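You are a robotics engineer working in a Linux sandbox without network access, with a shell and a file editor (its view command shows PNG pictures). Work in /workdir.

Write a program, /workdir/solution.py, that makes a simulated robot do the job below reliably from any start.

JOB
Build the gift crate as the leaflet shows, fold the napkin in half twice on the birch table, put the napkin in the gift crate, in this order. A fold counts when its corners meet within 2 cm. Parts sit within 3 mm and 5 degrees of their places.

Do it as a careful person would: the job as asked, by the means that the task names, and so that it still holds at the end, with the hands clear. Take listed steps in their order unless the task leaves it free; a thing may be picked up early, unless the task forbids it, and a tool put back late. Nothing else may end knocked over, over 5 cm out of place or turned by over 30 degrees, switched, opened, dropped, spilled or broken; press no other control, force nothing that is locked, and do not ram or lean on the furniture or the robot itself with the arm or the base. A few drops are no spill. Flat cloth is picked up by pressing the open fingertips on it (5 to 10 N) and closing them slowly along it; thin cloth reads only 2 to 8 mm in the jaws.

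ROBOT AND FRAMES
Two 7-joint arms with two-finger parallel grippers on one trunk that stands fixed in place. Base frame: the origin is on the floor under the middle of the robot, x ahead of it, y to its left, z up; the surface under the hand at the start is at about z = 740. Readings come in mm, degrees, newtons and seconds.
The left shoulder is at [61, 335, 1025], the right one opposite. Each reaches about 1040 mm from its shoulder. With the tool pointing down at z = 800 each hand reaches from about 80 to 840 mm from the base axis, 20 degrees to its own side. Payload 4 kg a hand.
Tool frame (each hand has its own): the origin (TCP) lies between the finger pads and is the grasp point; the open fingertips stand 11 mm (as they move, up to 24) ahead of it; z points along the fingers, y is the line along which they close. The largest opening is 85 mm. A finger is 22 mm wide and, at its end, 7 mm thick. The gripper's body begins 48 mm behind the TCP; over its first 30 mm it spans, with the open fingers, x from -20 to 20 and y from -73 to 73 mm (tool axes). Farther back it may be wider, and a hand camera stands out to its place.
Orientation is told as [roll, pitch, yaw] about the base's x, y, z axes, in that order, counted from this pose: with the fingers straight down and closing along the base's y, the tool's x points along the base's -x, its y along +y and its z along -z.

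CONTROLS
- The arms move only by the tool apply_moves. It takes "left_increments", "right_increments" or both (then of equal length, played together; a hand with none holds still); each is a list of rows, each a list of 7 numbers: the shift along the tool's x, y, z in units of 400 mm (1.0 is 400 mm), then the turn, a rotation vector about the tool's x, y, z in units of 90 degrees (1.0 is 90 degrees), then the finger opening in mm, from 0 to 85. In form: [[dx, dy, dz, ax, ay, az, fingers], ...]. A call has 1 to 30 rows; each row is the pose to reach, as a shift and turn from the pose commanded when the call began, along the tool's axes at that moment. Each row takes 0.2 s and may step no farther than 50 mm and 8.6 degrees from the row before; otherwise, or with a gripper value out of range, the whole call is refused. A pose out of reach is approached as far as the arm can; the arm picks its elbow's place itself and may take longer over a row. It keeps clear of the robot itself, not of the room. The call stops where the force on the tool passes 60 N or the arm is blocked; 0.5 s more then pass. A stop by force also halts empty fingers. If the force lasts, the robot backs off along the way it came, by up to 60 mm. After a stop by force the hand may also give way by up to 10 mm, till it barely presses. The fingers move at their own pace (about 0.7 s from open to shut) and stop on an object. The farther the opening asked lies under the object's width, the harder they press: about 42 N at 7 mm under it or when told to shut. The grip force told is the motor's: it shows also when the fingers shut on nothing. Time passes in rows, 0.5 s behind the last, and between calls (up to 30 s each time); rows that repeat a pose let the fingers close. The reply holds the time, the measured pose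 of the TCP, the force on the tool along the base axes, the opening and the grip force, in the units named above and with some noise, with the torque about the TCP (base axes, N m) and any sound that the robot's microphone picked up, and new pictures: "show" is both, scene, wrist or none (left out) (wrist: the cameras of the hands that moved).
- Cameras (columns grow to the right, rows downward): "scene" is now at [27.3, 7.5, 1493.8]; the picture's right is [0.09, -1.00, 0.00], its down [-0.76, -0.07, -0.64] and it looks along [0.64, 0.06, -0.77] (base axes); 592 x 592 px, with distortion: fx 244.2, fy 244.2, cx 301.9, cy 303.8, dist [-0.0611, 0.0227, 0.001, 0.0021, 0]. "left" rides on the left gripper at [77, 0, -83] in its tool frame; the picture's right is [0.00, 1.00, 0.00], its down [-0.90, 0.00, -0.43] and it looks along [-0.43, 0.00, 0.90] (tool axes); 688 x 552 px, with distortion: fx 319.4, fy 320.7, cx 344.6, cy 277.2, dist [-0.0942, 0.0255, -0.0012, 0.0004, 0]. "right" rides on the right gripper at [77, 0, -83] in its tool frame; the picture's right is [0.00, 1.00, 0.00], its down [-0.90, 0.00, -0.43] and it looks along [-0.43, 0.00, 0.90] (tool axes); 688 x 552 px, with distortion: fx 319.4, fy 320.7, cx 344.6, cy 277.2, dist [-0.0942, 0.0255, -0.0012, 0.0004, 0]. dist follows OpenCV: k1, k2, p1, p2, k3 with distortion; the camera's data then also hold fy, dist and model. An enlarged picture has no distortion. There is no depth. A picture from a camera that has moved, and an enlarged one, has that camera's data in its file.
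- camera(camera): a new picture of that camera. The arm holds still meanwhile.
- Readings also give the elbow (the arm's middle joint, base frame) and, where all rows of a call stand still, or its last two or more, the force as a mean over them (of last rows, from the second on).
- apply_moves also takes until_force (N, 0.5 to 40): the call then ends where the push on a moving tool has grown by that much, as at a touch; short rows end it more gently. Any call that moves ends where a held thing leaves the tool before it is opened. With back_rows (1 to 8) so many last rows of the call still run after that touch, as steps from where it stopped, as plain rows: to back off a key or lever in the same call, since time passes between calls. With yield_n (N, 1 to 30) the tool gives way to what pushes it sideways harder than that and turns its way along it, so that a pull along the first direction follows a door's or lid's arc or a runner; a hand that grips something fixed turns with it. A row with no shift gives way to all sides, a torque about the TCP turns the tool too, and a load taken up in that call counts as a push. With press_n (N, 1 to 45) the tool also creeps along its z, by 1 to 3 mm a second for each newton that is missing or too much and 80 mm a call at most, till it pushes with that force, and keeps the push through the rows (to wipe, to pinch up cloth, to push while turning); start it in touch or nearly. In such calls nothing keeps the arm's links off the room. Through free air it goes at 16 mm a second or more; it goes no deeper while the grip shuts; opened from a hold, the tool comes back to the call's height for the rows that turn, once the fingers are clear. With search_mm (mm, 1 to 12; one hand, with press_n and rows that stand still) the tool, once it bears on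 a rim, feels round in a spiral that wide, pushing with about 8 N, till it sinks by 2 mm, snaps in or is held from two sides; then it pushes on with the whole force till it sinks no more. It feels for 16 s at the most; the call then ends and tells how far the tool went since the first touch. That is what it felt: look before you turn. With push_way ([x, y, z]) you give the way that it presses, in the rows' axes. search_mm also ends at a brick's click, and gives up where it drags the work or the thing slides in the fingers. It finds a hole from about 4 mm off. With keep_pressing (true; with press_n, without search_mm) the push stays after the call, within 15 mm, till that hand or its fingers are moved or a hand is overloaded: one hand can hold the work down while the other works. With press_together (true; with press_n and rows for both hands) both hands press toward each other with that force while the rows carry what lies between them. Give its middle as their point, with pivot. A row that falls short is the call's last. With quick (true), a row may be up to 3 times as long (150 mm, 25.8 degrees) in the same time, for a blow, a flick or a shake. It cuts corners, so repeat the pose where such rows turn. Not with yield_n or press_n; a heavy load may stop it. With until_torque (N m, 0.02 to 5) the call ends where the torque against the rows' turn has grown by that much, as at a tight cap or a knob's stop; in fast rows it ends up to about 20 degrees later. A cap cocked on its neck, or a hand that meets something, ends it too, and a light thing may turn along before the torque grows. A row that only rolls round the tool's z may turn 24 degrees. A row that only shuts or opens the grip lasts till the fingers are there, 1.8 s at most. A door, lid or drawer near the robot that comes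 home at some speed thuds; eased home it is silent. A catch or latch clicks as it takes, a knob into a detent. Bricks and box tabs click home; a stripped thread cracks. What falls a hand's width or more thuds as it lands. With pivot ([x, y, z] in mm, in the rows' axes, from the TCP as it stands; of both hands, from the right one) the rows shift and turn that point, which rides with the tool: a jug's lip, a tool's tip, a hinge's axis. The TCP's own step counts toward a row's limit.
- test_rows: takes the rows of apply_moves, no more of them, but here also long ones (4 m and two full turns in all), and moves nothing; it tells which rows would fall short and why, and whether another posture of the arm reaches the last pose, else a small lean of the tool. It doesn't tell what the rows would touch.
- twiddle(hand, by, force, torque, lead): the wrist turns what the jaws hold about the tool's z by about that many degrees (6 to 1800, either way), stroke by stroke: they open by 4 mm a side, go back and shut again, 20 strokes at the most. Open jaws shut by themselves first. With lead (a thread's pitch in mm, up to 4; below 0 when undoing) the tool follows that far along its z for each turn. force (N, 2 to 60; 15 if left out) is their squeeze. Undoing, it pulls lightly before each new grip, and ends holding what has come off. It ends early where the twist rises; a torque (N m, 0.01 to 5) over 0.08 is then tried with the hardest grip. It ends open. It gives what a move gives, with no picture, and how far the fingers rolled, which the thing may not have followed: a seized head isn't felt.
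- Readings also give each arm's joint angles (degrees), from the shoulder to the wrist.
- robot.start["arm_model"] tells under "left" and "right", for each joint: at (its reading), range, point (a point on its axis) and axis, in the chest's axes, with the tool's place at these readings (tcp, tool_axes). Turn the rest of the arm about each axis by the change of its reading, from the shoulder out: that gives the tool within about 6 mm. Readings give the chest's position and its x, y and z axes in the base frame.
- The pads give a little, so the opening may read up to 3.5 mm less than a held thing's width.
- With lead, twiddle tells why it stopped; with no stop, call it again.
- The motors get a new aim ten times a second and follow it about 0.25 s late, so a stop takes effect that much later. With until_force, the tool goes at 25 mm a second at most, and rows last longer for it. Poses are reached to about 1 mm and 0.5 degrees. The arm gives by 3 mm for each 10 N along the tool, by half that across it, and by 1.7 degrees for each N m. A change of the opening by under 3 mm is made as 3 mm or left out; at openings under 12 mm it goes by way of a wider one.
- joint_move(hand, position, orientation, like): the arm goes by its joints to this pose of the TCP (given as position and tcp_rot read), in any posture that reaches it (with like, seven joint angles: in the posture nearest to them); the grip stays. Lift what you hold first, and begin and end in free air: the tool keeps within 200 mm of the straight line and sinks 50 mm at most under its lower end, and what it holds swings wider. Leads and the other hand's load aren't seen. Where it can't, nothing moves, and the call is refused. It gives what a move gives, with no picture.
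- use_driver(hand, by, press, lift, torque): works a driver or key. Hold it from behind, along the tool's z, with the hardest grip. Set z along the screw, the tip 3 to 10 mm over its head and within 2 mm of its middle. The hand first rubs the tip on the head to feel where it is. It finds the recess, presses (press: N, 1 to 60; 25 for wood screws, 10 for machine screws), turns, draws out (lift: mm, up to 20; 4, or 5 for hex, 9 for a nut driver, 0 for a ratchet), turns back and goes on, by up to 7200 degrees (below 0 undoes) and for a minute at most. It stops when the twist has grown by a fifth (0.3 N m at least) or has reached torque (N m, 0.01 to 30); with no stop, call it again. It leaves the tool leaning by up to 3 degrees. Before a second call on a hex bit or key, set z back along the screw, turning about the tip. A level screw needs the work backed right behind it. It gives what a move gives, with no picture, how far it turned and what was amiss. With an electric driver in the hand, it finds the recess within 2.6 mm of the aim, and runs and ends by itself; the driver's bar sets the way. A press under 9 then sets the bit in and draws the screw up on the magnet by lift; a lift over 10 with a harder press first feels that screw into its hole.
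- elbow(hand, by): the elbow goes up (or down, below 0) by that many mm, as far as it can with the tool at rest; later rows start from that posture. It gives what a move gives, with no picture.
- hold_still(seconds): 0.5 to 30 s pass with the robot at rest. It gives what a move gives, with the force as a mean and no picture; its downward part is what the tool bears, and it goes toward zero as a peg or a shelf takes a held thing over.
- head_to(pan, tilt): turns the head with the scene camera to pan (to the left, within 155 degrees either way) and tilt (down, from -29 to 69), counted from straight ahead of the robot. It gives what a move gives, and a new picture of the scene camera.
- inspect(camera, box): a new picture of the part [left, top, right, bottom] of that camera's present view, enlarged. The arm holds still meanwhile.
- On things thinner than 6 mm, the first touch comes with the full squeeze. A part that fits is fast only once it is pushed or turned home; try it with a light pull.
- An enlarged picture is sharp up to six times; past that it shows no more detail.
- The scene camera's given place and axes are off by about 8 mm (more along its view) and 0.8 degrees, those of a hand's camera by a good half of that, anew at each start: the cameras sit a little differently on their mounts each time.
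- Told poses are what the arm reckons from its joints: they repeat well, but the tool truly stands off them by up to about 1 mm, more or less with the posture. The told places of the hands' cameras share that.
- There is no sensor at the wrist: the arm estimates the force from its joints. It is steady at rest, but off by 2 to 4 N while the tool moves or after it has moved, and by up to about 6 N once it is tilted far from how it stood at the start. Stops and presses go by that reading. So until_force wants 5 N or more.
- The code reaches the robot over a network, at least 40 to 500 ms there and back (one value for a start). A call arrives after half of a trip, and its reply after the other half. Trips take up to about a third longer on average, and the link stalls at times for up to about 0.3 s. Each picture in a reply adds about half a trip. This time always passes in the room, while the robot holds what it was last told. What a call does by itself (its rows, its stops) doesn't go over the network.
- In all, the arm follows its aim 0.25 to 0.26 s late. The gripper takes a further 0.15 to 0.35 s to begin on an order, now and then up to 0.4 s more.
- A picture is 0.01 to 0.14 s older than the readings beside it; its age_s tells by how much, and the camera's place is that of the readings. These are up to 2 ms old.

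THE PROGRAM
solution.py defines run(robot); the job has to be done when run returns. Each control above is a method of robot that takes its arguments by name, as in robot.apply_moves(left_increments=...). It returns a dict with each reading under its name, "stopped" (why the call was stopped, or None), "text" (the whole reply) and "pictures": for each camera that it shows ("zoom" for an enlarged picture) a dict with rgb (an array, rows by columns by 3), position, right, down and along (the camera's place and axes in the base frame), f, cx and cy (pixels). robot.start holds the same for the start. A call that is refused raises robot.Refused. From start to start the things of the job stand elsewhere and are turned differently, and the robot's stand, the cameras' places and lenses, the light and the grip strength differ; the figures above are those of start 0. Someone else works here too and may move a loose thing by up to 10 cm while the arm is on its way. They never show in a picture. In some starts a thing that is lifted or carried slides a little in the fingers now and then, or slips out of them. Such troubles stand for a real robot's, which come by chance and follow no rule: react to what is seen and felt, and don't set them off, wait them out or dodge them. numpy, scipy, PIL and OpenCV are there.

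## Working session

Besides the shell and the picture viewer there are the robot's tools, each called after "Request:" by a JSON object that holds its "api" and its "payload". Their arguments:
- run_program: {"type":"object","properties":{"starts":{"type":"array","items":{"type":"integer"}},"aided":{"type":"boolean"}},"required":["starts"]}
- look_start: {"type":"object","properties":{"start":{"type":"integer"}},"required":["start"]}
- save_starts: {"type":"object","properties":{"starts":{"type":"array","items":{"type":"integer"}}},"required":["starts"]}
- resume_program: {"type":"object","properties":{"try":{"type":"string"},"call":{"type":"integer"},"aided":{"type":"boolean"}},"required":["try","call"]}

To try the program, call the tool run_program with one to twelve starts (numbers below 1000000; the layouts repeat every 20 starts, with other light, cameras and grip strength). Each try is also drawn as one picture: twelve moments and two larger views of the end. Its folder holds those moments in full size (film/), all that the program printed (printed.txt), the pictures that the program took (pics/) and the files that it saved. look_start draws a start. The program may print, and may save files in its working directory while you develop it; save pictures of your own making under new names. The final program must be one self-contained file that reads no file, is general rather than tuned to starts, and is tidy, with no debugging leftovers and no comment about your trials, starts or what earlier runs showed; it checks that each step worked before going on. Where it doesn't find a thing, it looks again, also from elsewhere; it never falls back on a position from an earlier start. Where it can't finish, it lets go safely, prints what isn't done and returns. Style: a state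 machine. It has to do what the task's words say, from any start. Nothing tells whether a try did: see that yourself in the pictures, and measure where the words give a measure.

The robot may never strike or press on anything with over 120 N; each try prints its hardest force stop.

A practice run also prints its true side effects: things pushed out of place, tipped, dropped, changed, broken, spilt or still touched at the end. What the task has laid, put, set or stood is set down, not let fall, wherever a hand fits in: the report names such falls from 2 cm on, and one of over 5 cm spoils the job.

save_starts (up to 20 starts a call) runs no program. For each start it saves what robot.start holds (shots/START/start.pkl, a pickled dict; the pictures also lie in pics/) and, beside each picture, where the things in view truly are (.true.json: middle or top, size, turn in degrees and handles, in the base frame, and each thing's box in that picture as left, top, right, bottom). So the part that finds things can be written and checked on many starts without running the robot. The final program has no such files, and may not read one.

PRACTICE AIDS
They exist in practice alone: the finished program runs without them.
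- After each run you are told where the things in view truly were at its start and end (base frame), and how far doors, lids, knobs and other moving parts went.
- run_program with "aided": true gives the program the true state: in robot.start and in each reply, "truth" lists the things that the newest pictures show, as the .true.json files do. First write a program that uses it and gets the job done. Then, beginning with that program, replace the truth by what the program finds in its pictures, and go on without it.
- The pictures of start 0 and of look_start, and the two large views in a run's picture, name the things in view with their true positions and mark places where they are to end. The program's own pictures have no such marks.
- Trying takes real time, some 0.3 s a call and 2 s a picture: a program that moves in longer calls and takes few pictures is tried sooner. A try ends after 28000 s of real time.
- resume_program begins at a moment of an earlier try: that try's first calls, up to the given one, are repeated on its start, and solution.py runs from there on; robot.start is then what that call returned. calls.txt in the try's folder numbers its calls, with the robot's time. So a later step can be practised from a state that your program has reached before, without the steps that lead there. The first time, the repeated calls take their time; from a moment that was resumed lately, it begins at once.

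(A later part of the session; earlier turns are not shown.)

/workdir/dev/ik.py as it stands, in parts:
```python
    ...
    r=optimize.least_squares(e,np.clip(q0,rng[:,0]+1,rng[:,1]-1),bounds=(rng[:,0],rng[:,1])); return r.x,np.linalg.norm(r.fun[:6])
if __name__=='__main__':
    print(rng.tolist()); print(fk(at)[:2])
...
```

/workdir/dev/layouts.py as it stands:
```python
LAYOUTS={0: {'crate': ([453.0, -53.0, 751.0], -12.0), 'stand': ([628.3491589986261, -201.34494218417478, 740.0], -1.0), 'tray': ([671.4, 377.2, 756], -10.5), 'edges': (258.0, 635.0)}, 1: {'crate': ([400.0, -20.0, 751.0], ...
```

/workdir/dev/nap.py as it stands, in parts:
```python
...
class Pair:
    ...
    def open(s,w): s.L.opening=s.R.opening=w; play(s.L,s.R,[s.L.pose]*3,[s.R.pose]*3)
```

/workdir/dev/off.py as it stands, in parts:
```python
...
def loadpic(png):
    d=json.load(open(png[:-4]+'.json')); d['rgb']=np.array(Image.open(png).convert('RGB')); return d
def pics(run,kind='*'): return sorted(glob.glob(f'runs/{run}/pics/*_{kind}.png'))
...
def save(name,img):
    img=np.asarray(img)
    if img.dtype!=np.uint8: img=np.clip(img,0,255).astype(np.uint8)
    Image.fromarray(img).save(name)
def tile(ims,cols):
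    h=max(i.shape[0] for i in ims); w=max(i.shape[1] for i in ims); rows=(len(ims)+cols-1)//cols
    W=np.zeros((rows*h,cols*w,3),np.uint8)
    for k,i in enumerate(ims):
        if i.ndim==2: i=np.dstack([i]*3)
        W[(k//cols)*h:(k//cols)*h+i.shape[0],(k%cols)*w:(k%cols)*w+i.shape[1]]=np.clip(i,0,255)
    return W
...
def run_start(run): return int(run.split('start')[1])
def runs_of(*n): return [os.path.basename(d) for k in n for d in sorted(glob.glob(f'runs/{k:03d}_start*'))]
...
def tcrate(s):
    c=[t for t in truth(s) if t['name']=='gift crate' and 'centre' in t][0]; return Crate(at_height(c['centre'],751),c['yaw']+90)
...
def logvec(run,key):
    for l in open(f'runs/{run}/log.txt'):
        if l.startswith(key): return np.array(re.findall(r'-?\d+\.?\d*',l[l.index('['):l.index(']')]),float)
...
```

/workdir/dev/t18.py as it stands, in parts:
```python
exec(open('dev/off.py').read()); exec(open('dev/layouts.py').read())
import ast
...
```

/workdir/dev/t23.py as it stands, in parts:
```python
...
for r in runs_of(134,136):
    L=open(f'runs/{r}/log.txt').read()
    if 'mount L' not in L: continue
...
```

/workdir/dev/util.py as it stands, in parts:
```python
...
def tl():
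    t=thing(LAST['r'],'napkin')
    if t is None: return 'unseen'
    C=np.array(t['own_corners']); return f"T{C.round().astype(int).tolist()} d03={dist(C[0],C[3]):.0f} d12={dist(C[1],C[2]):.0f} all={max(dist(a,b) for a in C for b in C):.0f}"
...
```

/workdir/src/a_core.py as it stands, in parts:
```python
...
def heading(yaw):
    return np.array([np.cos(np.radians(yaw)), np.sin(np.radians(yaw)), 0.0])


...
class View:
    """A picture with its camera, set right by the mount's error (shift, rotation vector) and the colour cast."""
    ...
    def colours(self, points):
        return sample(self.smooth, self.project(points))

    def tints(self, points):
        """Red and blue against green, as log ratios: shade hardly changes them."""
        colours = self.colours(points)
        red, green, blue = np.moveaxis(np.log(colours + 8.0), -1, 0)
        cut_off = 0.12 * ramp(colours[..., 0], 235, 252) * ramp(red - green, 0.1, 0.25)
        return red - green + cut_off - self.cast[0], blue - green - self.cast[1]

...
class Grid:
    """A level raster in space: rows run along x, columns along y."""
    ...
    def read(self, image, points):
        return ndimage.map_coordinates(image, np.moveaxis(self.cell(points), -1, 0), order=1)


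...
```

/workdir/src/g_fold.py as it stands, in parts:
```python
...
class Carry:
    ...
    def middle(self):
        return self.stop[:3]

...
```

View /workdir/v/a.png

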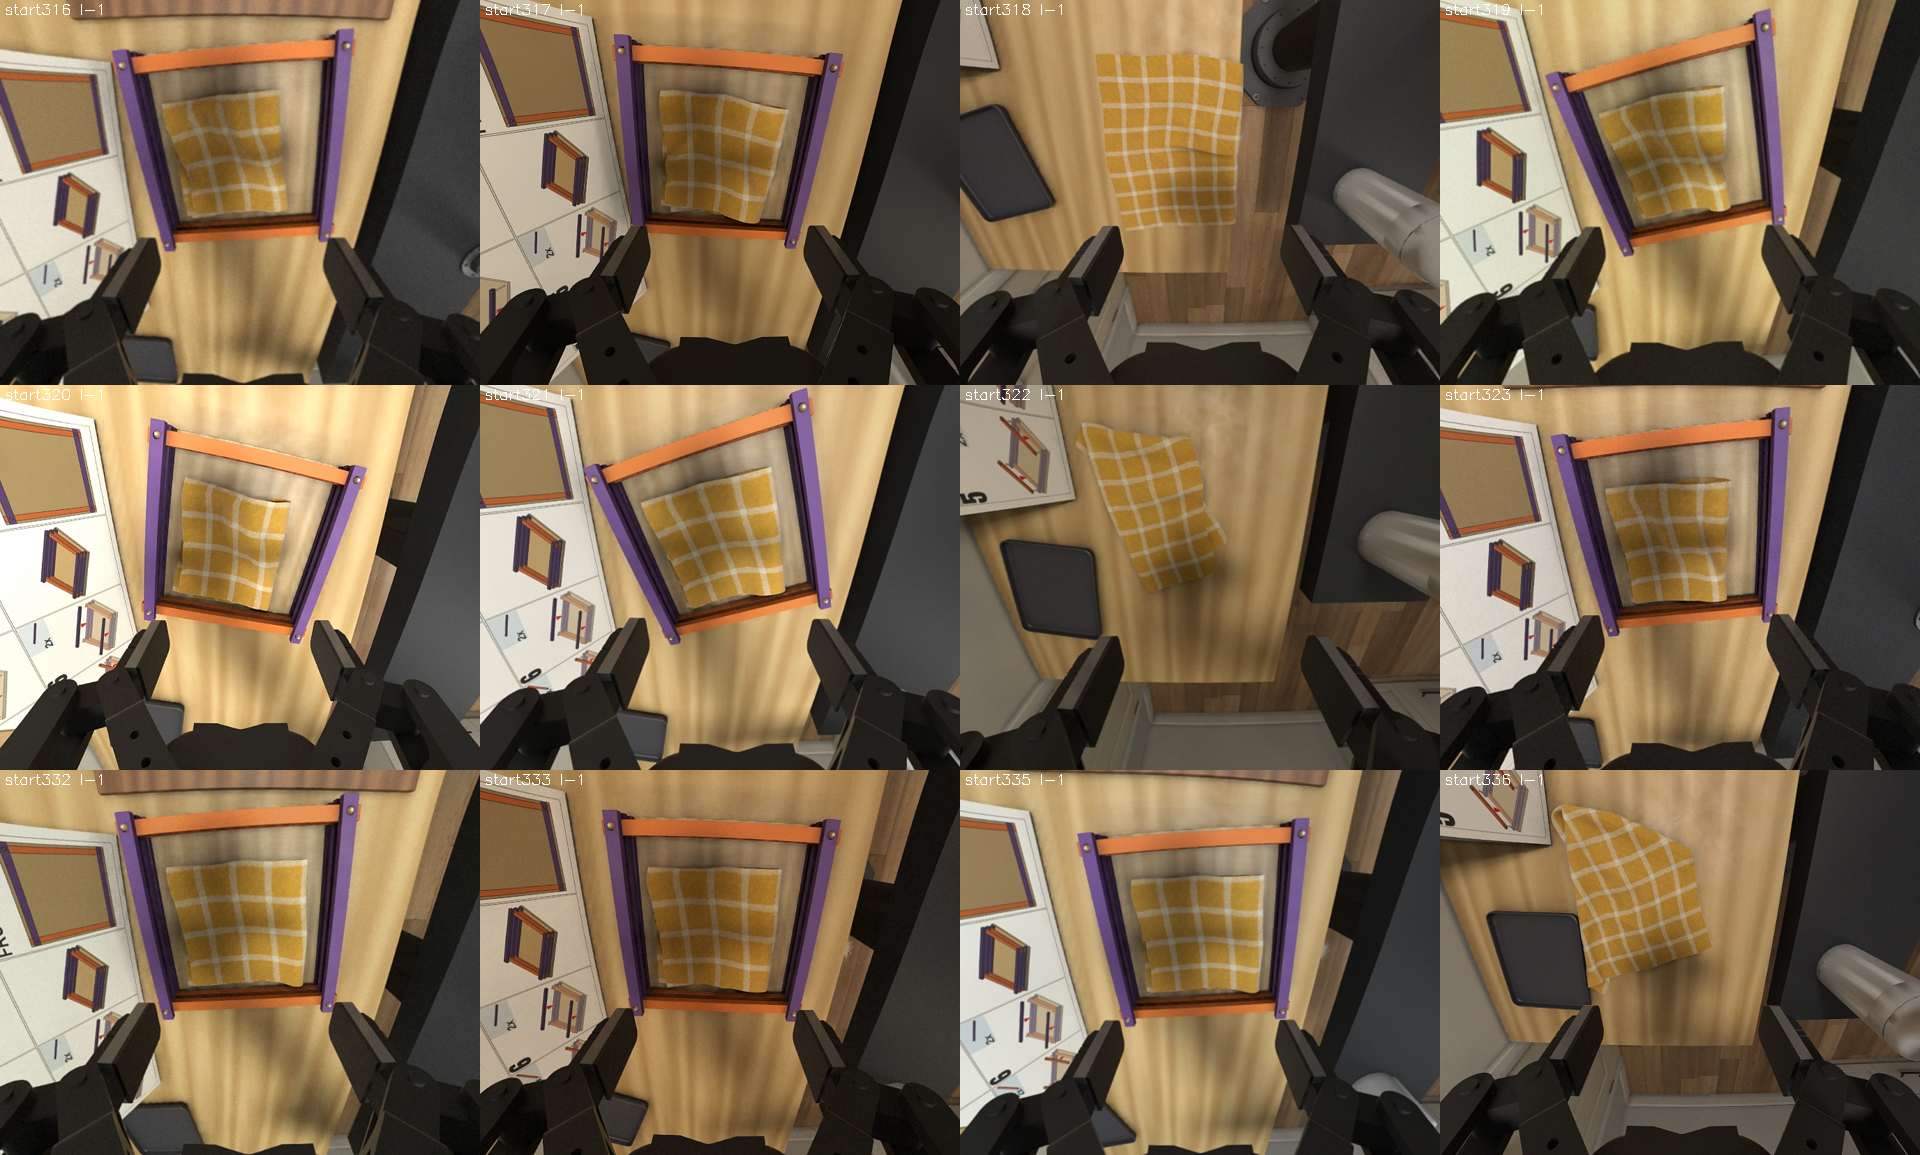

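```bash
cd /workdir; python3 dev/uv.py 138 QUARTER slid faces hang | grep -v "half\|VAR" | awk '/^   /{printf "%s  ||", $0; next}{print ""; printf "%s",$0}' | sed 's/   */ /g' | cut -c1-330; echo; grep -h "^plough [0-9]\|recess" runs/138_*/log.txt | sed 's/ends.*recess/rec/; s/T\[\[.*\]\]//' | paste - - | cut -c1-100
```

```text
 QUA 7,-2,0 | 13,-4,0 | -6,-6,19 =27 || pat 7,-2,0 | 13,0,0 | -2,-4,5 =16 || sli -2,-8,1 | 0,-13,1 | 0,2,15 =21 || fac -2,-10,0 | 1,-13,1 | -8,0,11 =19 || han 0,-8,1 | -37,-9,-5 | -33,5,-2 =38 || han 3,-6,1 | -14,-18,4 | -33,-3,4 =36 || IN 1,-10,1 | -3,-17,2 | -7,-3,6 =17 || END 1,-10,1 | -3,-17,2 | -7,-3,6 =17 || QUA 2,1,1 | 14

rec 4.3	plough 8.7 [388.7  98.3 741. ]  d03=6 d12=3 all=322
rec 1.0	plough 2.5 [389.1  94.9 741.1]  d03=5 d12=2 all=320
rec -3.3	plough 4.8 [384.9  95.  740.9]  d03=5 d12=17 all=319
rec 3.2	plough 2.7 [391.  100.9 740.8]  d03=6 d12=6 all=317
rec 4.9	plough 9.8 [440.4 158.4 741.5]  d03=3 d12=13 all=320
rec 1.7	plough 9.8 [440.7 152.7 741.2]  d03=3 d12=14 all=320
rec 1.5	plough 9.8 [439.8 149.5 741.3]  d03=3 d12=14 all=320
rec 0.9	plough 4.7 [440.1 146.7 741. ]  d03=3 d12=17 all=321
rec 3.7	plough 8.4 [439.2 162.7 741.1]  d03=3 d12=3 all=321
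rec 0.1	plough 2.8 [439.4 159.  741.2]  d03=2 d12=2 all=318
rec 1.7	plough 4.0 [390.7 205.1 741. ]  d03=4 d12=1 all=320
rec 4.7	plough 10.3 [390.3 191.  741. ]  d03=2 d12=15 all=322
rec 2.3	plough 9.9 [390.1 187.1 740.9]  d03=2 d12=16 all=322
rec 2.6	plough 3.5 [390.6 184.  740.6]  d03=2 d12=3 all=323
rec 3.8	plough 3.5 [390.8  99.  740.8]  d03=6 d12=4 all=319
rec 1.9	plough 3.5 [443.6  98.7 740.8]  d03=2 d12=2 all=317
rec 4.9	plough 8.4 [439.9 147.6 741. ]  d03=2 d12=20 all=321
rec 2.4	plough 8.0 [440.6 143.8 741. ]  d03=2 d12=28 all=321
rec 1.0	plough 2.4 [440.6 141.9 740.8]  d03=2 d12=16 all=321
rec 0.9	plough 2.8 [441.5 137.1 740.9]  d03=1 d12=8 all=320
rec 4.1	plough 2.9 [441.1 180.3 740.9]  d03=2 d12=4 all=319
rec 5.5	plough 4.6 [391.4  99.3 741.1]  d03=6 d12=8 all=324
```

```bash
cd /workdir; grep -n "INTERR" -B3 -A6 runs/138_start333/log.txt runs/138_start335/log.txt | cut -c14-230 | head -60; sed -n 1,40p dev/off.py
```

```text
t333/log.txt-11-down [ 439.88 -351.13  773.8 ] t=63.3 right p=[ 439.6 -351.5  772.9] rot=[0.0, -0.2, -89.9] F=[-1.0, -0.3, -0.1] w=26.4 q=[-14, 37, -15, 118, 20, 27, 74] stop=None
t333/log.txt-12-grip t=65.3 right p=[ 439.6 -351.4  773.4] rot=[0.0, -0.2, -89.9] F=[-1.3, -0.2, 0.2] w=14.0 q=[-14, 37, -15, 118, 20, 27, 74] stop=None
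t333/log.txt-13-- aim_slat
t333/log.txt:14:INTERRUPTED stopped in row 6 (right hand): the held thing left the tool; the commanded pose is now the measured one t=68.5 right p=[ 438.4 -221.   852.4] rot=[0.0, -0.1, -90.5] F=[-1.0, 0.3, 0.4] w=0.0
t333/log.txt-15-- recover
t333/log.txt-16-- check_slat
t333/log.txt-17-crate [436.89 -52.41 750.56] -1.74 [0.46 0.55 0.33 0.49]
t333/log.txt-18-does not sit
t333/log.txt-19-- search_crate
t333/log.txt-20-stray fill 0.34194528875379937

t333/log.txt-29-held [-16.88  -0.68  16.29] [100.    -0.13   0.  ] True
t333/log.txt-30-crate [436.79 -52.01 750.56] -1.74 [0.52 0.6 ]
t333/log.txt-31-- thread_slat
t333/log.txt:32:INTERRUPTED stopped in row 6 (right hand): the held thing left the tool; the commanded pose is now the measured one t=118.8 right p=[542.3 -37.9 829.8] rot=[-0.2, 0.1, -91.9] F=[-1.7, -0.5, -0.3] w=0.0
t333/log.txt-33-- recover
t333/log.txt-34-- check_slat
t333/log.txt-35-crate [436.39 -52.01 750.56] -1.74 [0.46 0.54 0.46 0.51]
t333/log.txt-36-does not sit
t333/log.txt-37-- search_crate
t333/log.txt-38-stray fill 0.9175531914893617

t333/log.txt-157-down [ 582.05 -352.71  773.3 ] t=402.1 right p=[ 581.8 -353.2  773. ] rot=[-0.3, -0.1, -90.0] F=[0.2, -1.1, -0.5] w=26.4 q=[-6, 47, -6, 89, 6, 44, 87] stop=None
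t333/log.txt-158-grip t=404.1 right p=[ 581.9 -353.3  773.1] rot=[-0.2, -0.2, -90.0] F=[-0.2, -1.1, 0.2] w=14.0 q=[-6, 47, -6, 90, 6, 44, 87] stop=None
t333/log.txt-159-- aim_slat
t333/log.txt:160:INTERRUPTED stopped in row 7 (right hand): the held thing left the tool; the commanded pose is now the measured one t=407.7 right p=[ 531.5 -232.8  851.5] rot=[0.3, -0.4, -126.9] F=[-1.4, -0.3, 0.0] w
t333/log.txt-161-- recover
t333/log.txt-162-- check_slat
t333/log.txt-163-crate [436.49 -52.31 750.56] -1.82 [0.65 0.48 0.29 0.65]
t333/log.txt-164-does not sit
t333/log.txt-165-- search_crate
t333/log.txt-166-stray fill 0.442629179331307

t335/log.txt-30-down [ 480.14 -305.26  774.23] t=102.9 right p=[ 479.8 -304.6  774.1] rot=[0.0, 0.0, -92.9] F=[-0.4, -0.2, 0.8] w=25.5 q=[-8, 40, -16, 111, 19, 32, 66] stop=None
t335/log.txt-31-grip t=104.9 right p=[ 479.6 -304.7  774.1] rot=[0.0, 0.0, -92.9] F=[-0.4, -0.2, 0.8] w=13.9 q=[-8, 40, -16, 111, 19, 32, 66] stop=None
t335/log.txt-32-- aim_slat
t335/log.txt:33:INTERRUPTED stopped in row 10 (right hand): the held thing left the tool; the commanded pose is now the measured one t=109.7 right p=[432.3  -6.5 852.8] rot=[-0.2, -0.3, -86.5] F=[-0.5, -0.3, -1.1] w=0
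t335/log.txt-34-- recover
t335/log.txt-35-- check_slat
t335/log.txt-36-crate [433.33 -23.05 750.97] 3.53 [0.45 0.54 0.32 0.27]
t335/log.txt-37-does not sit
t335/log.txt-38-- search_crate
t335/log.txt-39-stray fill 0.9764437689969604
import json,glob,os,pickle,sys,time
import numpy as np
from PIL import Image
def loadpic(png):
    d=json.load(open(png[:-4]+'.json')); d['rgb']=np.array(Image.open(png).convert('RGB')); return d
def pics(run,kind='*'): return sorted(glob.glob(f'runs/{run}/pics/*_{kind}.png'))
def truth(s): return json.load(open(f'shots/{s%20}/pics/000_scene.true.json'))['things']
for f in sorted(glob.glob('src/*.py')): exec(compile(open(f).read(),f,'exec'))
np.set_printoptions(precision=2,suppress=True,linewidth=200)
def save(name,img):
    img=np.asarray(img)
    if img.dtype!=np.uint8: img=np.clip(img,0,255).astype(np.uint8)
    Image.fromarray(img).save(name)
def tile(ims,cols):
    h=max(i.shape[0] for i in ims); w=max(i.shape[1] for i in ims); rows=(len(ims)+cols-1)//cols
    W=np.zeros((rows*h,cols*w,3),np.uint8)
    for k,i in enumerate(ims):
        if i.ndim==2: i=np.dstack([i]*3)
        W[(k//cols)*h:(k//cols)*h+i.shape[0],(k%cols)*w:(k%cols)*w+i.shape[1]]=np.clip(i,0,255)
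    return W
import re
def run_mount(run):
    for l in open(f'runs/{run}/log.txt'):
        if l.startswith('mount'): return np.array(re.findall(r'-?\d+\.?\d*',l[l.index('['):l.index(']')]),float)
def run_start(run): return int(run.split('start')[1])
def runs_of(*n): return [os.path.basename(d) for k in n for d in sorted(glob.glob(f'runs/{k:03d}_start*'))]
def tslat(t):
    c=np.array(t['centre'])+UP*4.8; return Slat(t['name'].split()[0],[c+heading(t['yaw'])*104*e for e in (-1,1)])
def tcrate(s):
    c=[t for t in truth(s) if t['name']=='gift crate' and 'centre' in t][0]; return Crate(at_height(c['centre'],751),c['yaw']+90)
def tstand(s):
    l=[t for t in truth(s) if t['name']=='crate leaflet'][0]; a=l['yaw']+90
    return Stand(at_height(np.array(l['centre'])-heading(a)*93-heading(a+90)*210,740),a)
def tool_of(v):
    told=np.column_stack([v.picture[k] for k in ("right","down","along")])
    a=np.radians(25.5); C=np.array([[0,1,0],[-np.cos(a),0,-np.sin(a)],[-np.sin(a),0,np.cos(a)]]).T
    axes=told@C.T; return np.array(v.picture['position'])-axes@[77,0,-83],axes
def held_pics(run):
    m=run_mount(run); P=pics(run,'right'); cast=colour_cast(View(loadpic(P[2]),m),tstand(run_start(run))); out=[]
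    for p in P:
```

```bash
cd /workdir; cat > dev/t26.py <<'F'
import glob,re,ast,sys,numpy as np
for n in sys.argv[1].split(','):
  for p in sorted(glob.glob(f'runs/{n}_*/log.txt')):
    L=open(p).read().split('\n'); out=[]; tl=[]
    for i,l in enumerate(L):
        if l.startswith('survey') and 'T[[' in l: C=np.array(ast.literal_eval(re.search(r'T(\[\[.*?\]\])',l).group(1)),float)
        if l.startswith('top length'): tl.append(float(l.split()[2]))
        if l.startswith('ends'): e=np.array(re.findall(r'array\(\[(.*?)\]',l)[1].split(','),float); rec=float(l.split()[-1])
        if re.match(r'plough \d',l):
            out.append(f"{l.split()[1]} (rec {rec} c1-c2 {(C[1]-C[2])[0]:.0f},{(C[1]-C[2])[1]:.0f} x {e[0]-C[1][0]:.0f} {e[0]-C[2][0]:.0f} y {e[1]-C[1][1]:.0f} {e[1]-C[2][1]:.0f} tl {tl[-1]:.0f})")
    print(p[5:8],p[14:17],' '.join(out[:3]))
F
python3 dev/t26.py 134,136,137,138; python3 dev/uv.py 138 QUARTER slid faces hang | grep -v "half" | sed 's/VAR.*//' | tr -d '\n' | sed 's/start/\nstart/g; s/   */ /g' | cut -c1-330
```

```text
134 280 2.0 (rec -0.3 c1-c2 1,-1 x 67 68 y 3 2 tl 75) 3.6 (rec -0.9 c1-c2 3,-1 x 64 67 y 3 2 tl 75)
134 281 4.1 (rec 2.5 c1-c2 -5,4 x 69 64 y -2 2 tl 75)
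134 282 4.3 (rec 2.5 c1-c2 -5,3 x 67 62 y 1 4 tl 70)
134 283 4.4 (rec 3.1 c1-c2 -6,3 x 66 60 y -0 3 tl 67)
134 284 4.3 (rec 2.9 c1-c2 -3,3 x 70 67 y -6 -2 tl 75)
134 285 3.1 (rec 0.3 c1-c2 0,2 x 70 70 y -2 0 tl 74)
134 286 3.7 (rec -0.7 c1-c2 -2,0 x 70 68 y 0 0 tl 76)
134 287 
134 288 3.2 (rec 3.4 c1-c2 -3,5 x 70 67 y -3 2 tl 75)
134 289 3.6 (rec 3.6 c1-c2 -3,3 x 69 66 y -2 1 tl 76)
134 290 2.9 (rec 6.0 c1-c2 -1,4 x 68 67 y -3 1 tl 74)
134 291 3.2 (rec 0.3 c1-c2 0,-2 x 69 69 y 1 -1 tl 75)
136 287 4.0 (rec 1.8 c1-c2 -1,1 x 69 68 y -0 1 tl 75)
136 292 
136 293 
136 294 2.7 (rec 6.7 c1-c2 -2,6 x 69 67 y -6 -0 tl 75)
136 295 
136 296 
136 297 
136 298 
136 299 9.1 (rec 5.9 c1-c2 -4,8 x 69 65 y -6 2 tl 73) 4.5 (rec 2.1 c1-c2 -5,8 x 68 63 y -2 6 tl 74)
136 300 4.0 (rec 1.1 c1-c2 1,1 x 67 68 y 1 2 tl 73)
136 302 3.6 (rec 0.0 c1-c2 -6,2 x 71 65 y -0 2 tl 75)
136 303 3.5 (rec -0.4 c1-c2 -3,-2 x 68 65 y 2 -0 tl 75)
137 304 4.0 (rec -0.3 c1-c2 -1,-1 x 70 69 y -0 -1 tl 72)
137 305 3.6 (rec 2.0 c1-c2 -5,1 x 70 65 y -1 -0 tl 73)
137 306 4.4 (rec -2.3 c1-c2 -3,-5 x 68 65 y 5 -0 tl 74)
137 307 3.8 (rec 0.9 c1-c2 -3,0 x 69 66 y -0 -0 tl 74)
137 308 3.1 (rec 5.0 c1-c2 -1,7 x 71 70 y -4 3 tl 75)
137 309 3.2 (rec 0.9 c1-c2 -5,-3 x 68 63 y 2 -1 tl 74)
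137 310 4.4 (rec 4.3 c1-c2 -3,5 x 70 67 y -3 2 tl 75)
137 311 3.8 (rec 2.6 c1-c2 -7,2 x 68 61 y -2 -0 tl 75)
137 312 4.7 (rec 2.0 c1-c2 2,1 x 69 71 y 1 2 tl 75)
137 313 3.2 (rec 2.8 c1-c2 -6,2 x 69 63 y -2 -0 tl 74)
137 314 8.8 (rec 5.0 c1-c2 -6,5 x 71 65 y -4 1 tl 76) 8.0 (rec 2.3 c1-c2 -5,4 x 69 64 y -0 4 tl 76) 7.7 (rec 1.8 c1-c2 -5,4 x 69 64 y -0 4 tl 76)
137 315 4.0 (rec -1.9 c1-c2 -3,-4 x 69 66 y 4 -0 tl 73)
138 316 8.7 (rec 4.3 c1-c2 -5,5 x 69 64 y -5 0 tl 74) 2.5 (rec 1.0 c1-c2 -4,4 x 67 63 y -0 4 tl 74) 4.8 (rec -3.3 c1-c2 -9,5 x 65 56 y 2 7 tl 75)
138 317 2.7 (rec 3.2 c1-c2 -2,5 x 68 66 y -2 3 tl 76)
138 318 
138 319 9.8 (rec 4.9 c1-c2 0,3 x 69 69 y -3 0 tl 74) 9.8 (rec 1.7 c1-c2 -1,3 x 68 67 y 1 4 tl 75) 9.8 (rec 1.5 c1-c2 -2,2 x 69 67 y 1 3 tl 76)
138 320 8.4 (rec 3.7 c1-c2 -1,3 x 68 67 y -3 -0 tl 75) 2.8 (rec 0.1 c1-c2 -3,3 x 68 65 y 1 4 tl 74)
138 321 4.0 (rec 1.7 c1-c2 0,3 x 68 68 y -1 2 tl 75)
138 322 10.3 (rec 4.7 c1-c2 -2,5 x 70 68 y -4 1 tl 74) 9.9 (rec 2.3 c1-c2 -3,4 x 69 66 y -1 3 tl 74) 3.5 (rec 2.6 c1-c2 -3,4 x 68 65 y -1 3 tl 75)
138 323 3.5 (rec 3.8 c1-c2 0,4 x 70 70 y -2 2 tl 75)
138 332 3.5 (rec 1.9 c1-c2 -2,2 x 71 69 y -2 0 tl 75)
138 333 8.4 (rec 4.9 c1-c2 -1,4 x 68 67 y -2 2 tl 74) 8.0 (rec 2.4 c1-c2 -2,5 x 67 65 y 0 5 tl 76) 2.4 (rec 1.0 c1-c2 -3,4 x 68 65 y 1 5 tl 75)
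138 335 2.9 (rec 4.1 c1-c2 -1,4 x 69 68 y -3 1 tl 75)
138 336 4.6 (rec 5.5 c1-c2 -5,7 x 70 65 y -6 1 tl 74)

start316 QUA 7,-2,0 | 13,-4,0 | -6,-6,19 =27 pat 7,-2,0 | 13,0,0 | -2,-4,5 =16 sli -2,-8,1 | 0,-13,1 | 0,2,15 =21 fac -2,-10,0 | 1,-13,1 | -8,0,11 =19 han 0,-8,1 | -37,-9,-5 | -33,5,-2 =38 han 3,-6,1 | -14,-18,4 | -33,-3,4 =36 IN 1,-10,1 | -3,-17,2 | -7,-3,6 =17 END 1,-10,1 | -3,-17,2 | -7,-3,6 =17
start317 QUA 2,1,1 | 14,0,3 | 7,-5,11 =14 pat 2,1,1 | 14,0,2 | 8,-3,3 =14 sli 2,-3,1 | 1,-14,4 | 0,-9,8 =15 fac 1,-4,2 | 1,-15,1 | -2,-10,4 =15 han -4,-4,2 | -12,-16,1 | -21,-8,-1 =22 han -3,-4,2 | -12,-16,1 | -20,-8,0 =21 IN 2,-4,2 | -8,-18,0 | -11,-13,2 =20 END 2,-4,2 | -8,-18,0 | -11,-13,2 =20
start318 TROUBLE spread_near keeps failing
start319 QUA -3,1,0 | 11,5,0 | 2,3,10 =15 pat -3,2,0 | 11,7,0 | 3,6,2 =15 sli 2,2,0 | 6,-11,-3 | 7,-3,4 =14 fac 0,0,3 | 6,-12,3 | 3,-5,10 =14 han -6,-2,1 | -32,-17,4 | -36,-8,6 =37 han -4,-2,0 | -29,-19,4 | -37,-10,6 =39 IN 1,0,1 | 0,-14,0 | -2,-8,3 =14 END 1,0,1 | 0,-14,0 | -2,-8,3 =14
start320 QUA 2,2,1 | 10,5,9 | 0,4,14 =15 pat 2,1,1 | 10,5,3 | 1,5,6 =12 sli 1,-2,1 | 5,-10,1 | 7,-1,7 =11 fac -1,-4,5 | 3,-11,7 | 2,-3,11 =13 han 0,-2,3 | -28,-10,4 | -29,-2,7 =30 han 0,-2,3 | -30,-8,4 | -28,-1,7 =31 IN -4,-13,0 | -6,-24,2 | -7,-14,6 =25 END -4,-13,0 | -6,-24,2 | -7,-14,6 =25
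start321 QUA 2,3,1 | 6,5,4 | -4,4,16 =17 pat 3,4,1 | 7,6,2 | -2,6,7 =10 sli 3,-3,-1 | 6,-7,1 | 8,1,10 =13 fac 3,-4,2 | 5,-7,6 | 3,0,13 =13 han 0,-4,4 | -25,-9,4 | -29,1,8 =30 han 0,-3,5 | -23,-8,3 | -28,2,7 =29 IN 4,-4,1 | -1,-11,2 | -1,-4,7 =11 END 4,-4,1 | -1,-11,2 | -1,-4,7 =11
start322 QUA 3,2,1 | 8,3,2 | -2,0,11 =14 pat 3,2,1 | 7,4,2 | -2,2,3 =9 sli 2,-3,0 | 4,-7,0 | 5,2,7 =11 sli 1,-4,1 | 5,-8,0 | 16,1,9 =18 TROUBLE spread_near keeps failing
start323 QUA 3,-5,1 | 10,2,1 | 1,1,15 =17 pat 3,-4,1 | 10,3,1 | 3,4,4 =10 sli -4,-3,3 | 3,-10,0 | 4,-4,3 =10 fac -5,-5,0 | 3,-11,3 | 3,-4,8 =12 han -2,-4,-4 | -19,-13,1 | -25,-5,5 =26 han -2,-5,-3 | -18,-15,3 | -29,-7,6 =30 IN -5,-5,1 | -4,-14,2 | -3,-8,5 =14 END -5,-5,1 | -4,-14,2 | -3,-8,5 =14
start332 QUA 2,0,1 | 7,6,1 | -4,4,13 =16 pat 3,1,1 | 7,6,1 | -2,6,5 =10 sli 1,-4,1 | 5,-8,-1 | 7,1,2 =10 fac 1,-5,1 | 5,-8,6 | 4,1,10 =11 han 1,-5,2 | -22,-10,5 | -22,-1,8 =25 han 2,-3,2 | -6,-12,10 | -20,-8,15 =27 IN 2,-4,1 | 1,-8,2 | 0,1,6 =10 END 2,-4,1 | 1,-8,2 | 0,1,6 =10
start333 INTERRUPTED stopped in row 6 (right hand): the held thing left the tool; the commanded pose is now the measure INTERRUPTED stopped in row 6 (right hand): the held thing left the tool; the commanded pose is now the measure INTERRUPTED stopped in row 7 (right hand): the held thing left the tool; the commanded pose is now 
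start335 INTERRUPTED stopped in row 10 (right hand): the held thing left the tool; the commanded pose is now the measur QUA 3,2,1 | 8,2,2 | -3,0,14 =16 pat 3,1,1 | 8,2,2 | -3,2,6 =12 sli 1,-2,0 | 3,-7,1 | 4,3,4 =10 fac 0,-4,4 | 2,-8,6 | -1,2,12 =12 han -2,-3,3 | -29,-7,2 | -29,3,4 =30 han -1,-4,2 | -24,-8,1 | -28,3,3 =28 IN 1,-5
start336 QUA 8,1,1 | 5,1,9 | -4,-3,14 =18 pat 8,0,1 | 8,-7,3 | -4,-6,6 =14 sli 1,-8,0 | -2,-10,9 | 1,3,17 =20 sli 0,-8,0 | 5,-10,12 | 12,4,26 =31 sli 0,-7,0 | 16,-10,8 | 39,14,30 =53 TROUBLE spread_near keeps failing
```

```bash
cd /workdir; tail -22 runs/138_start320/calls.txt | cut -c1-200; for s in 316 317 319 320 321 323 332 333 335; do python3 - $s <<'F'
import sys,re,ast,json,glob,numpy as np
s=sys.argv[1]; L=open(f'runs/138_start{s}/log.txt').read().split('\n')
T=lambda l: np.array(ast.literal_eval(re.search(r'T(\[\[.*?\]\])',l).group(1)),float)
f=[l for l in L if l.startswith('faces')][-1]; h=[l for l in L if l.startswith('hang')]
P=sorted(glob.glob(f'runs/138_start{s}/pics/*_left.json')); d=json.load(open(P[-3])); 
print(s,f[:34],'grip x from corner',(T(f)[:,0]-(d['position'][0]-77)).round(),'hang',[l.split()[1] for l in h],'z',T(h[1])[:,2],[l for l in L if l.startswith('in crate')][0][9:60])
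F
done; ls runs/138_start320/film runs/138_start320/pics | tail -30
```

```text
482 842.2 s apply_moves
483 844.2 s apply_moves
484 847.6 s apply_moves
485 849.6 s apply_moves
486 852.1 s apply_moves
487 852.4 s camera
488 856.2 s apply_moves
489 858.0 s apply_moves
490 858.2 s camera
491 861.9 s apply_moves
492 864.5 s apply_moves
493 864.8 s camera
494 868.9 s apply_moves
495 869.2 s camera
496 872.9 s apply_moves
497 875.9 s apply_moves
498 876.1 s camera
499 878.1 s apply_moves
500 881.0 s apply_moves
501 881.3 s camera
502 884.7 s apply_moves
503 885.0 s camera
316 faces 2.9 [0.65 3.88 3.55] [-0.1,  grip x from corner [62. 64. 52. 52.] hang ['2.9', '2.9'] z [968. 971. 971. 967.] 19295.0 12 133.5 147.79999999999998
317 faces 3.6 [0.49 2.97 3.91] [-0.5,  grip x from corner [52. 63. 58. 48.] hang ['2.7', '2.7'] z [969. 968. 967. 967.] 21340.0 15 143.09999999999994 154.20000000000002
319 faces 3.1 [0.24 3.47 4.51] [-1.6,  grip x from corner [52. 64. 57. 52.] hang ['2.7', '2.7'] z [963. 967. 969. 963.] 19436.0 12 133.99999999999997 149.60000000000002
320 faces 2.8 [0.32 2.68 5.09] [-0.6,  grip x from corner [56. 63. 55. 52.] hang ['2.8', '2.8'] z [964. 965. 968. 961.] 19867.0 12 132.40000000000003 151.39999999999998
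321 faces 3.6 [0.43 4.19 3.83] [-2.6,  grip x from corner [61. 64. 57. 57.] hang ['2.9', '2.9'] z [968. 966. 970. 963.] 21741.0 16 145.60000000000002 149.5
323 faces 3.5 [1.05 3.18 4.77] [0.3, - grip x from corner [57. 63. 56. 52.] hang ['2.7', '2.7'] z [963. 969. 972. 966.] 19655.0 11 132.0 152.29999999999998
332 faces 3.3 [0.59 3.65 3.86] [1.8, - grip x from corner [59. 62. 53. 54.] hang ['2.9', '2.9'] z [967. 975. 980. 965.] 22644.0 16 150.90000000000003 148.60000000000002
333 faces 3.2 [0.18 3.42 5.09] [0.4, - grip x from corner [54. 64. 54. 52.] hang ['2.8', '2.8'] z [972. 967. 972. 967.] 22710.0 16 149.60000000000005 153.50000000000003
335 faces 3.2 [1.62 2.99 4.85] [-0.3,  grip x from corner [62. 66. 56. 58.] hang ['2.9', '2.9'] z [969. 968. 970. 967.] 22774.0 16 151.40000000000003 149.09999999999997
502_scene.json
502_scene.png
505_left.json
505_left.png
515_scene.json
515_scene.png
518_left.json
518_left.png
521_left.json
521_left.png
526_scene.json
526_scene.png
529_left.json
529_left.png
531_left.json
531_left.png
537_scene.json
537_scene.png
540_scene.json
540_scene.png
543_left.json
543_left.png
545_scene.json
545_scene.png
548_scene.json
548_scene.png
551_scene.json
551_scene.png
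553_left.json
553_left.png
```

```bash
cd /workdir; rm -f v/a.png; python3 - <<'F'
exec(open('dev/off.py').read())
ims=[]
for s in (316,320,323,332,335):
    r=f'138_start{s}'; S=pics(r,'scene')[-4:]; Lp=pics(r,'left')[-2]
    tj=[]
    for p in S[:3]:
        v=View(loadpic(p)); 
        hsv=v.rgb.astype(float); m=(hsv[...,2]<0.45*hsv[...,1])&(hsv[...,0]<1.45*hsv[...,1])&(hsv[...,1]>50)
        m=ndimage.binary_closing(m,iterations=2); l,n=ndimage.label(m); k=np.argmax(np.bincount(l.ravel())[1:])+1; y,x=ndimage.center_of_mass(l==k); x=int(np.clip(x,55,537)); y=int(np.clip(y,55,537))
        ims.append(cv2.resize(v.rgb[y-55:y+55,x-55:x+55],(330,330),interpolation=cv2.INTER_CUBIC))
    ims.append(cv2.resize(loadpic(Lp)['rgb'],(412,330)))
save('v/a.png',tile(ims,4))
F
```

```text
(no output)
```

View /workdir/v/a.png

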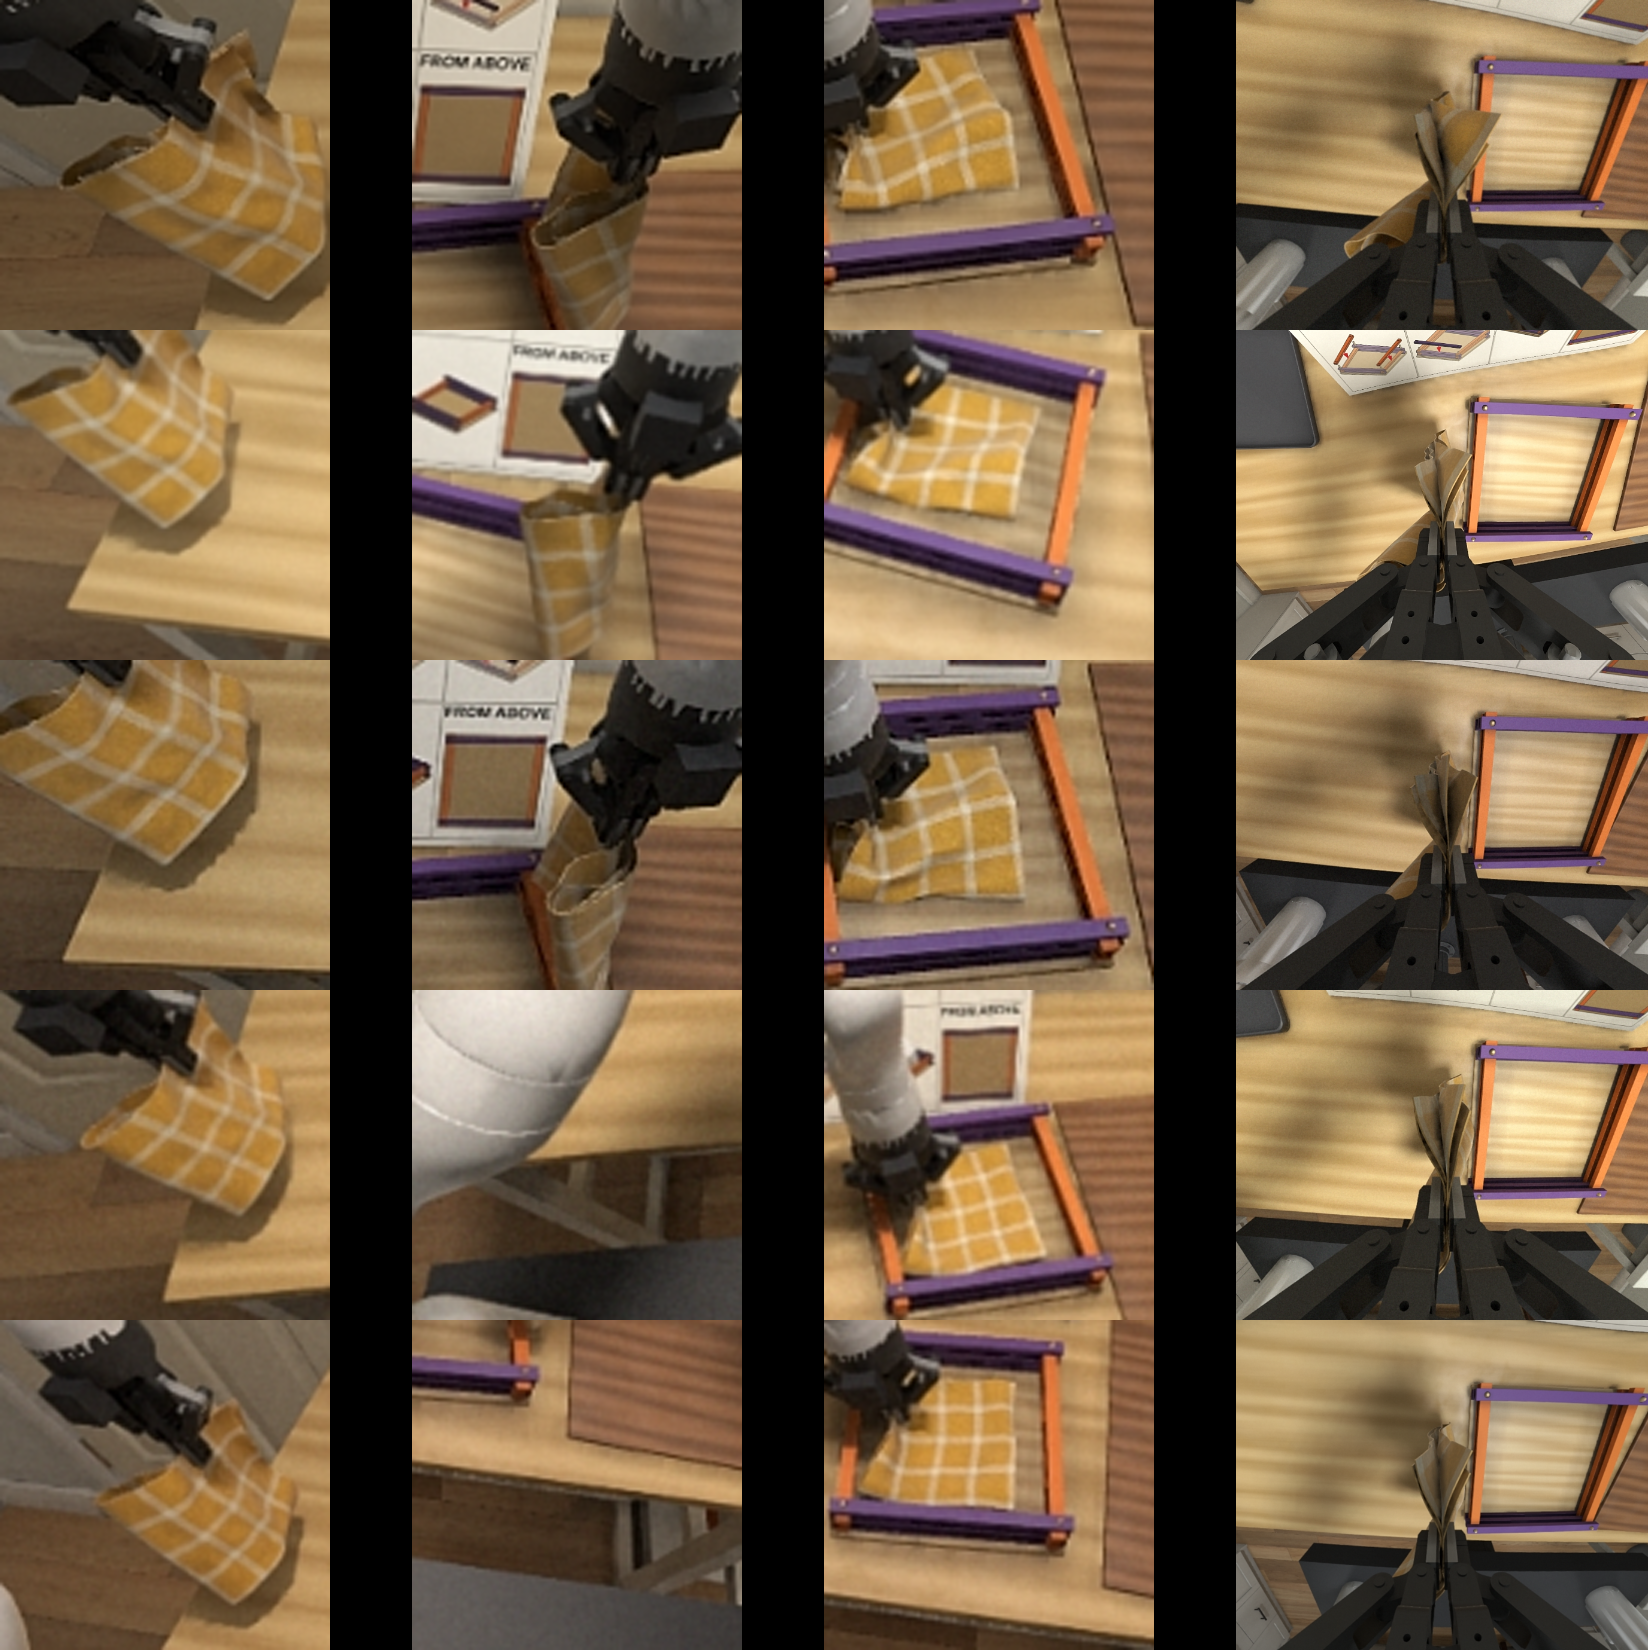

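```bash
cd /workdir; rm -f v/a.png; grep -n "def logvec" -A4 dev/off.py; cat > dev/t27.py <<'F'
exec(open('dev/off.py').read())
exec(open('dev/layouts.py').read())
def edge_view(r):
    s=run_start(r); c=tcrate(s); inside=np.array([420,c.middle[1]+370,740.]); best=None
    for p in pics(r,'left'):
        d=json.load(open(p[:-4]+'.json')); a=np.array(d['along']); P=np.array(d['position'])
        if P[2]>1150 and abs(P[0]-420)<8: return View(loadpic(p),logvec(r,'mount L'),logvec(r,'cast')),inside
    return None,None
if __name__=='__main__':
    ims=[]
    for r in runs_of(138,137,136,134):
        if 'mount L' not in open(f'runs/{r}/log.txt').read() or 'edges' not in open(f'runs/{r}/log.txt').read(): continue
        v,inside=edge_view(r)
        if v is None: continue
        g=Grid((150,inside[1]-70),(420,inside[1]+70),740,1.0); im=v.colours(g.points).transpose(1,0,2)[::2].copy()
        e=LAYOUTS[run_start(r)%20]['edges']
        steps=np.arange(0,245,1.0); pts=inside+steps[:,None,None]*heading(180)+np.arange(-70,70,4.0)[:,None]*heading(90)
        gr=v.colours(pts)[...,1]; dr=ndimage.gaussian_filter1d(np.median(gr[:-6]-gr[6:],1),1.5); k=int(420-e[0]); red,blue=v.tints(pts)
        print(r,e[0],420-np.argmax(dr)-3,'drop at edge %.0f other %.0f inner %.0f'%(dr[k-6:k+8].max(),np.append(dr[k+14:],0).max(),dr[:k-10].max()),'g %.0f %.0f'%(np.median(gr[k-12]),np.median(gr[k+12])),'red %.2f %.2f blue %.2f %.2f'%(np.median(red[k-12]),np.median(red[k+12]),np.median(blue[k-12]),np.median(blue[k+12])))
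        ims.append(im)
    save('v/a.png',tile(ims,5))
F
python3 dev/t27.py
```

```text
47:def logvec(run,key):
48-    for l in open(f'runs/{run}/log.txt'):
49-        if l.startswith(key): return np.array(re.findall(r'-?\d+\.?\d*',l[l.index('['):l.index(']')]),float)
50-def lviews(run,kind='left'): 
51-    out=[]
138_start316 208.0 202 drop at edge 85 other 31 inner 10 g 160 62 red 0.14 0.14 blue -0.28 -0.14
138_start317 208.0 203 drop at edge 63 other 36 inner 10 g 128 62 red 0.13 0.15 blue -0.27 -0.14
138_start318 308.0 194 drop at edge 41 other 50 inner 8 g 146 107 red 0.14 0.16 blue -0.27 -0.18
138_start319 258.0 254 drop at edge 114 other 33 inner 11 g 181 47 red 0.13 0.20 blue -0.27 -0.23
138_start320 258.0 253 drop at edge 121 other 58 inner 14 g 207 72 red 0.13 0.15 blue -0.27 -0.19
138_start321 208.0 203 drop at edge 101 other 27 inner 13 g 183 71 red 0.14 0.16 blue -0.27 -0.17
138_start322 208.0 203 drop at edge 84 other 13 inner 10 g 137 43 red 0.13 0.15 blue -0.28 -0.16
138_start323 208.0 204 drop at edge 90 other 11 inner 11 g 151 43 red 0.14 0.15 blue -0.27 -0.14
138_start332 258.0 254 drop at edge 117 other 31 inner 9 g 166 42 red 0.14 0.18 blue -0.27 -0.21
138_start333 258.0 254 drop at edge 70 other 41 inner 9 g 121 44 red 0.12 0.18 blue -0.27 -0.18
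138_start335 258.0 254 drop at edge 98 other 39 inner 10 g 158 50 red 0.13 0.19 blue -0.28 -0.21
138_start336 208.0 204 drop at edge 94 other 12 inner 9 g 146 43 red 0.14 0.14 blue -0.28 -0.13
137_start304 208.0 205 drop at edge 98 other 9 inner 12 g 164 39 red 0.12 0.14 blue -0.27 -0.16
137_start305 208.0 205 drop at edge 60 other 17 inner 10 g 136 54 red 0.12 0.12 blue -0.27 -0.11
137_start306 208.0 205 drop at edge 91 other 9 inner 11 g 159 37 red 0.13 0.14 blue -0.27 -0.14
137_start307 208.0 204 drop at edge 90 other 33 inner 13 g 179 77 red 0.14 0.16 blue -0.27 -0.17
137_start308 208.0 201 drop at edge 110 other 32 inner 11 g 166 55 red 0.14 0.18 blue -0.29 -0.22
137_start309 258.0 255 drop at edge 103 other 38 inner 9 g 159 48 red 0.13 0.17 blue -0.27 -0.19
137_start310 208.0 203 drop at edge 102 other 13 inner 11 g 155 44 red 0.13 0.13 blue -0.29 -0.13
137_start311 258.0 254 drop at edge 92 other 32 inner 7 g 144 41 red 0.14 0.16 blue -0.27 -0.17
137_start312 258.0 252 drop at edge 104 other 33 inner 8 g 150 42 red 0.14 0.17 blue -0.29 -0.20
137_start313 258.0 255 drop at edge 106 other 25 inner 11 g 159 36 red 0.12 0.20 blue -0.26 -0.23
137_start314 308.0 304 drop at edge 65 other 30 inner 8 g 173 106 red 0.14 0.16 blue -0.27 -0.22
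137_start315 258.0 255 drop at edge 99 other 44 inner 9 g 164 55 red 0.13 0.17 blue -0.26 -0.19
136_start287 208.0 204 drop at edge 115 other 23 inner 12 g 195 65 red 0.13 0.15 blue -0.27 -0.16
136_start292 258.0 254 drop at edge 142 other 18 inner 10 g 194 35 red 0.14 0.22 blue -0.28 -0.30
136_start294 308.0 304 drop at edge 54 other 39 inner 7 g 164 109 red 0.14 0.16 blue -0.27 -0.20
136_start298 308.0 304 drop at edge 53 other 23 inner 7 g 133 78 red 0.14 0.17 blue -0.28 -0.20
136_start299 258.0 254 drop at edge 99 other 31 inner 10 g 152 39 red 0.13 0.19 blue -0.27 -0.22
136_start300 258.0 253 drop at edge 95 other 24 inner 9 g 147 34 red 0.13 0.19 blue -0.27 -0.23
136_start302 208.0 203 drop at edge 86 other 28 inner 10 g 154 53 red 0.13 0.17 blue -0.27 -0.18
136_start303 208.0 203 drop at edge 80 other 31 inner 10 g 148 62 red 0.14 0.15 blue -0.28 -0.13
134_start280 258.0 253 drop at edge 95 other 35 inner 10 g 156 47 red 0.13 0.18 blue -0.27 -0.21
134_start281 208.0 203 drop at edge 87 other 24 inner 11 g 151 51 red 0.13 0.16 blue -0.28 -0.18
134_start282 208.0 203 drop at edge 84 other 14 inner 9 g 124 35 red 0.13 0.15 blue -0.28 -0.17
134_start283 208.0 203 drop at edge 91 other 15 inner 10 g 154 49 red 0.14 0.15 blue -0.29 -0.16
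134_start284 208.0 206 drop at edge 90 other 7 inner 12 g 163 39 red 0.13 0.15 blue -0.27 -0.16
134_start285 208.0 204 drop at edge 110 other 13 inner 12 g 171 42 red 0.13 0.20 blue -0.26 -0.25
134_start286 208.0 203 drop at edge 104 other 29 inner 12 g 175 61 red 0.13 0.16 blue -0.27 -0.16
134_start288 208.0 204 drop at edge 90 other 16 inner 9 g 141 48 red 0.14 0.16 blue -0.28 -0.15
134_start289 258.0 253 drop at edge 89 other 54 inner 10 g 157 63 red 0.14 0.15 blue -0.27 -0.15
134_start290 208.0 204 drop at edge 114 other 7 inner 11 g 158 30 red 0.13 0.22 blue -0.28 -0.27
134_start291 258.0 254 drop at edge 106 other 37 inner 9 g 161 47 red 0.14 0.17 blue -0.29 -0.19
```

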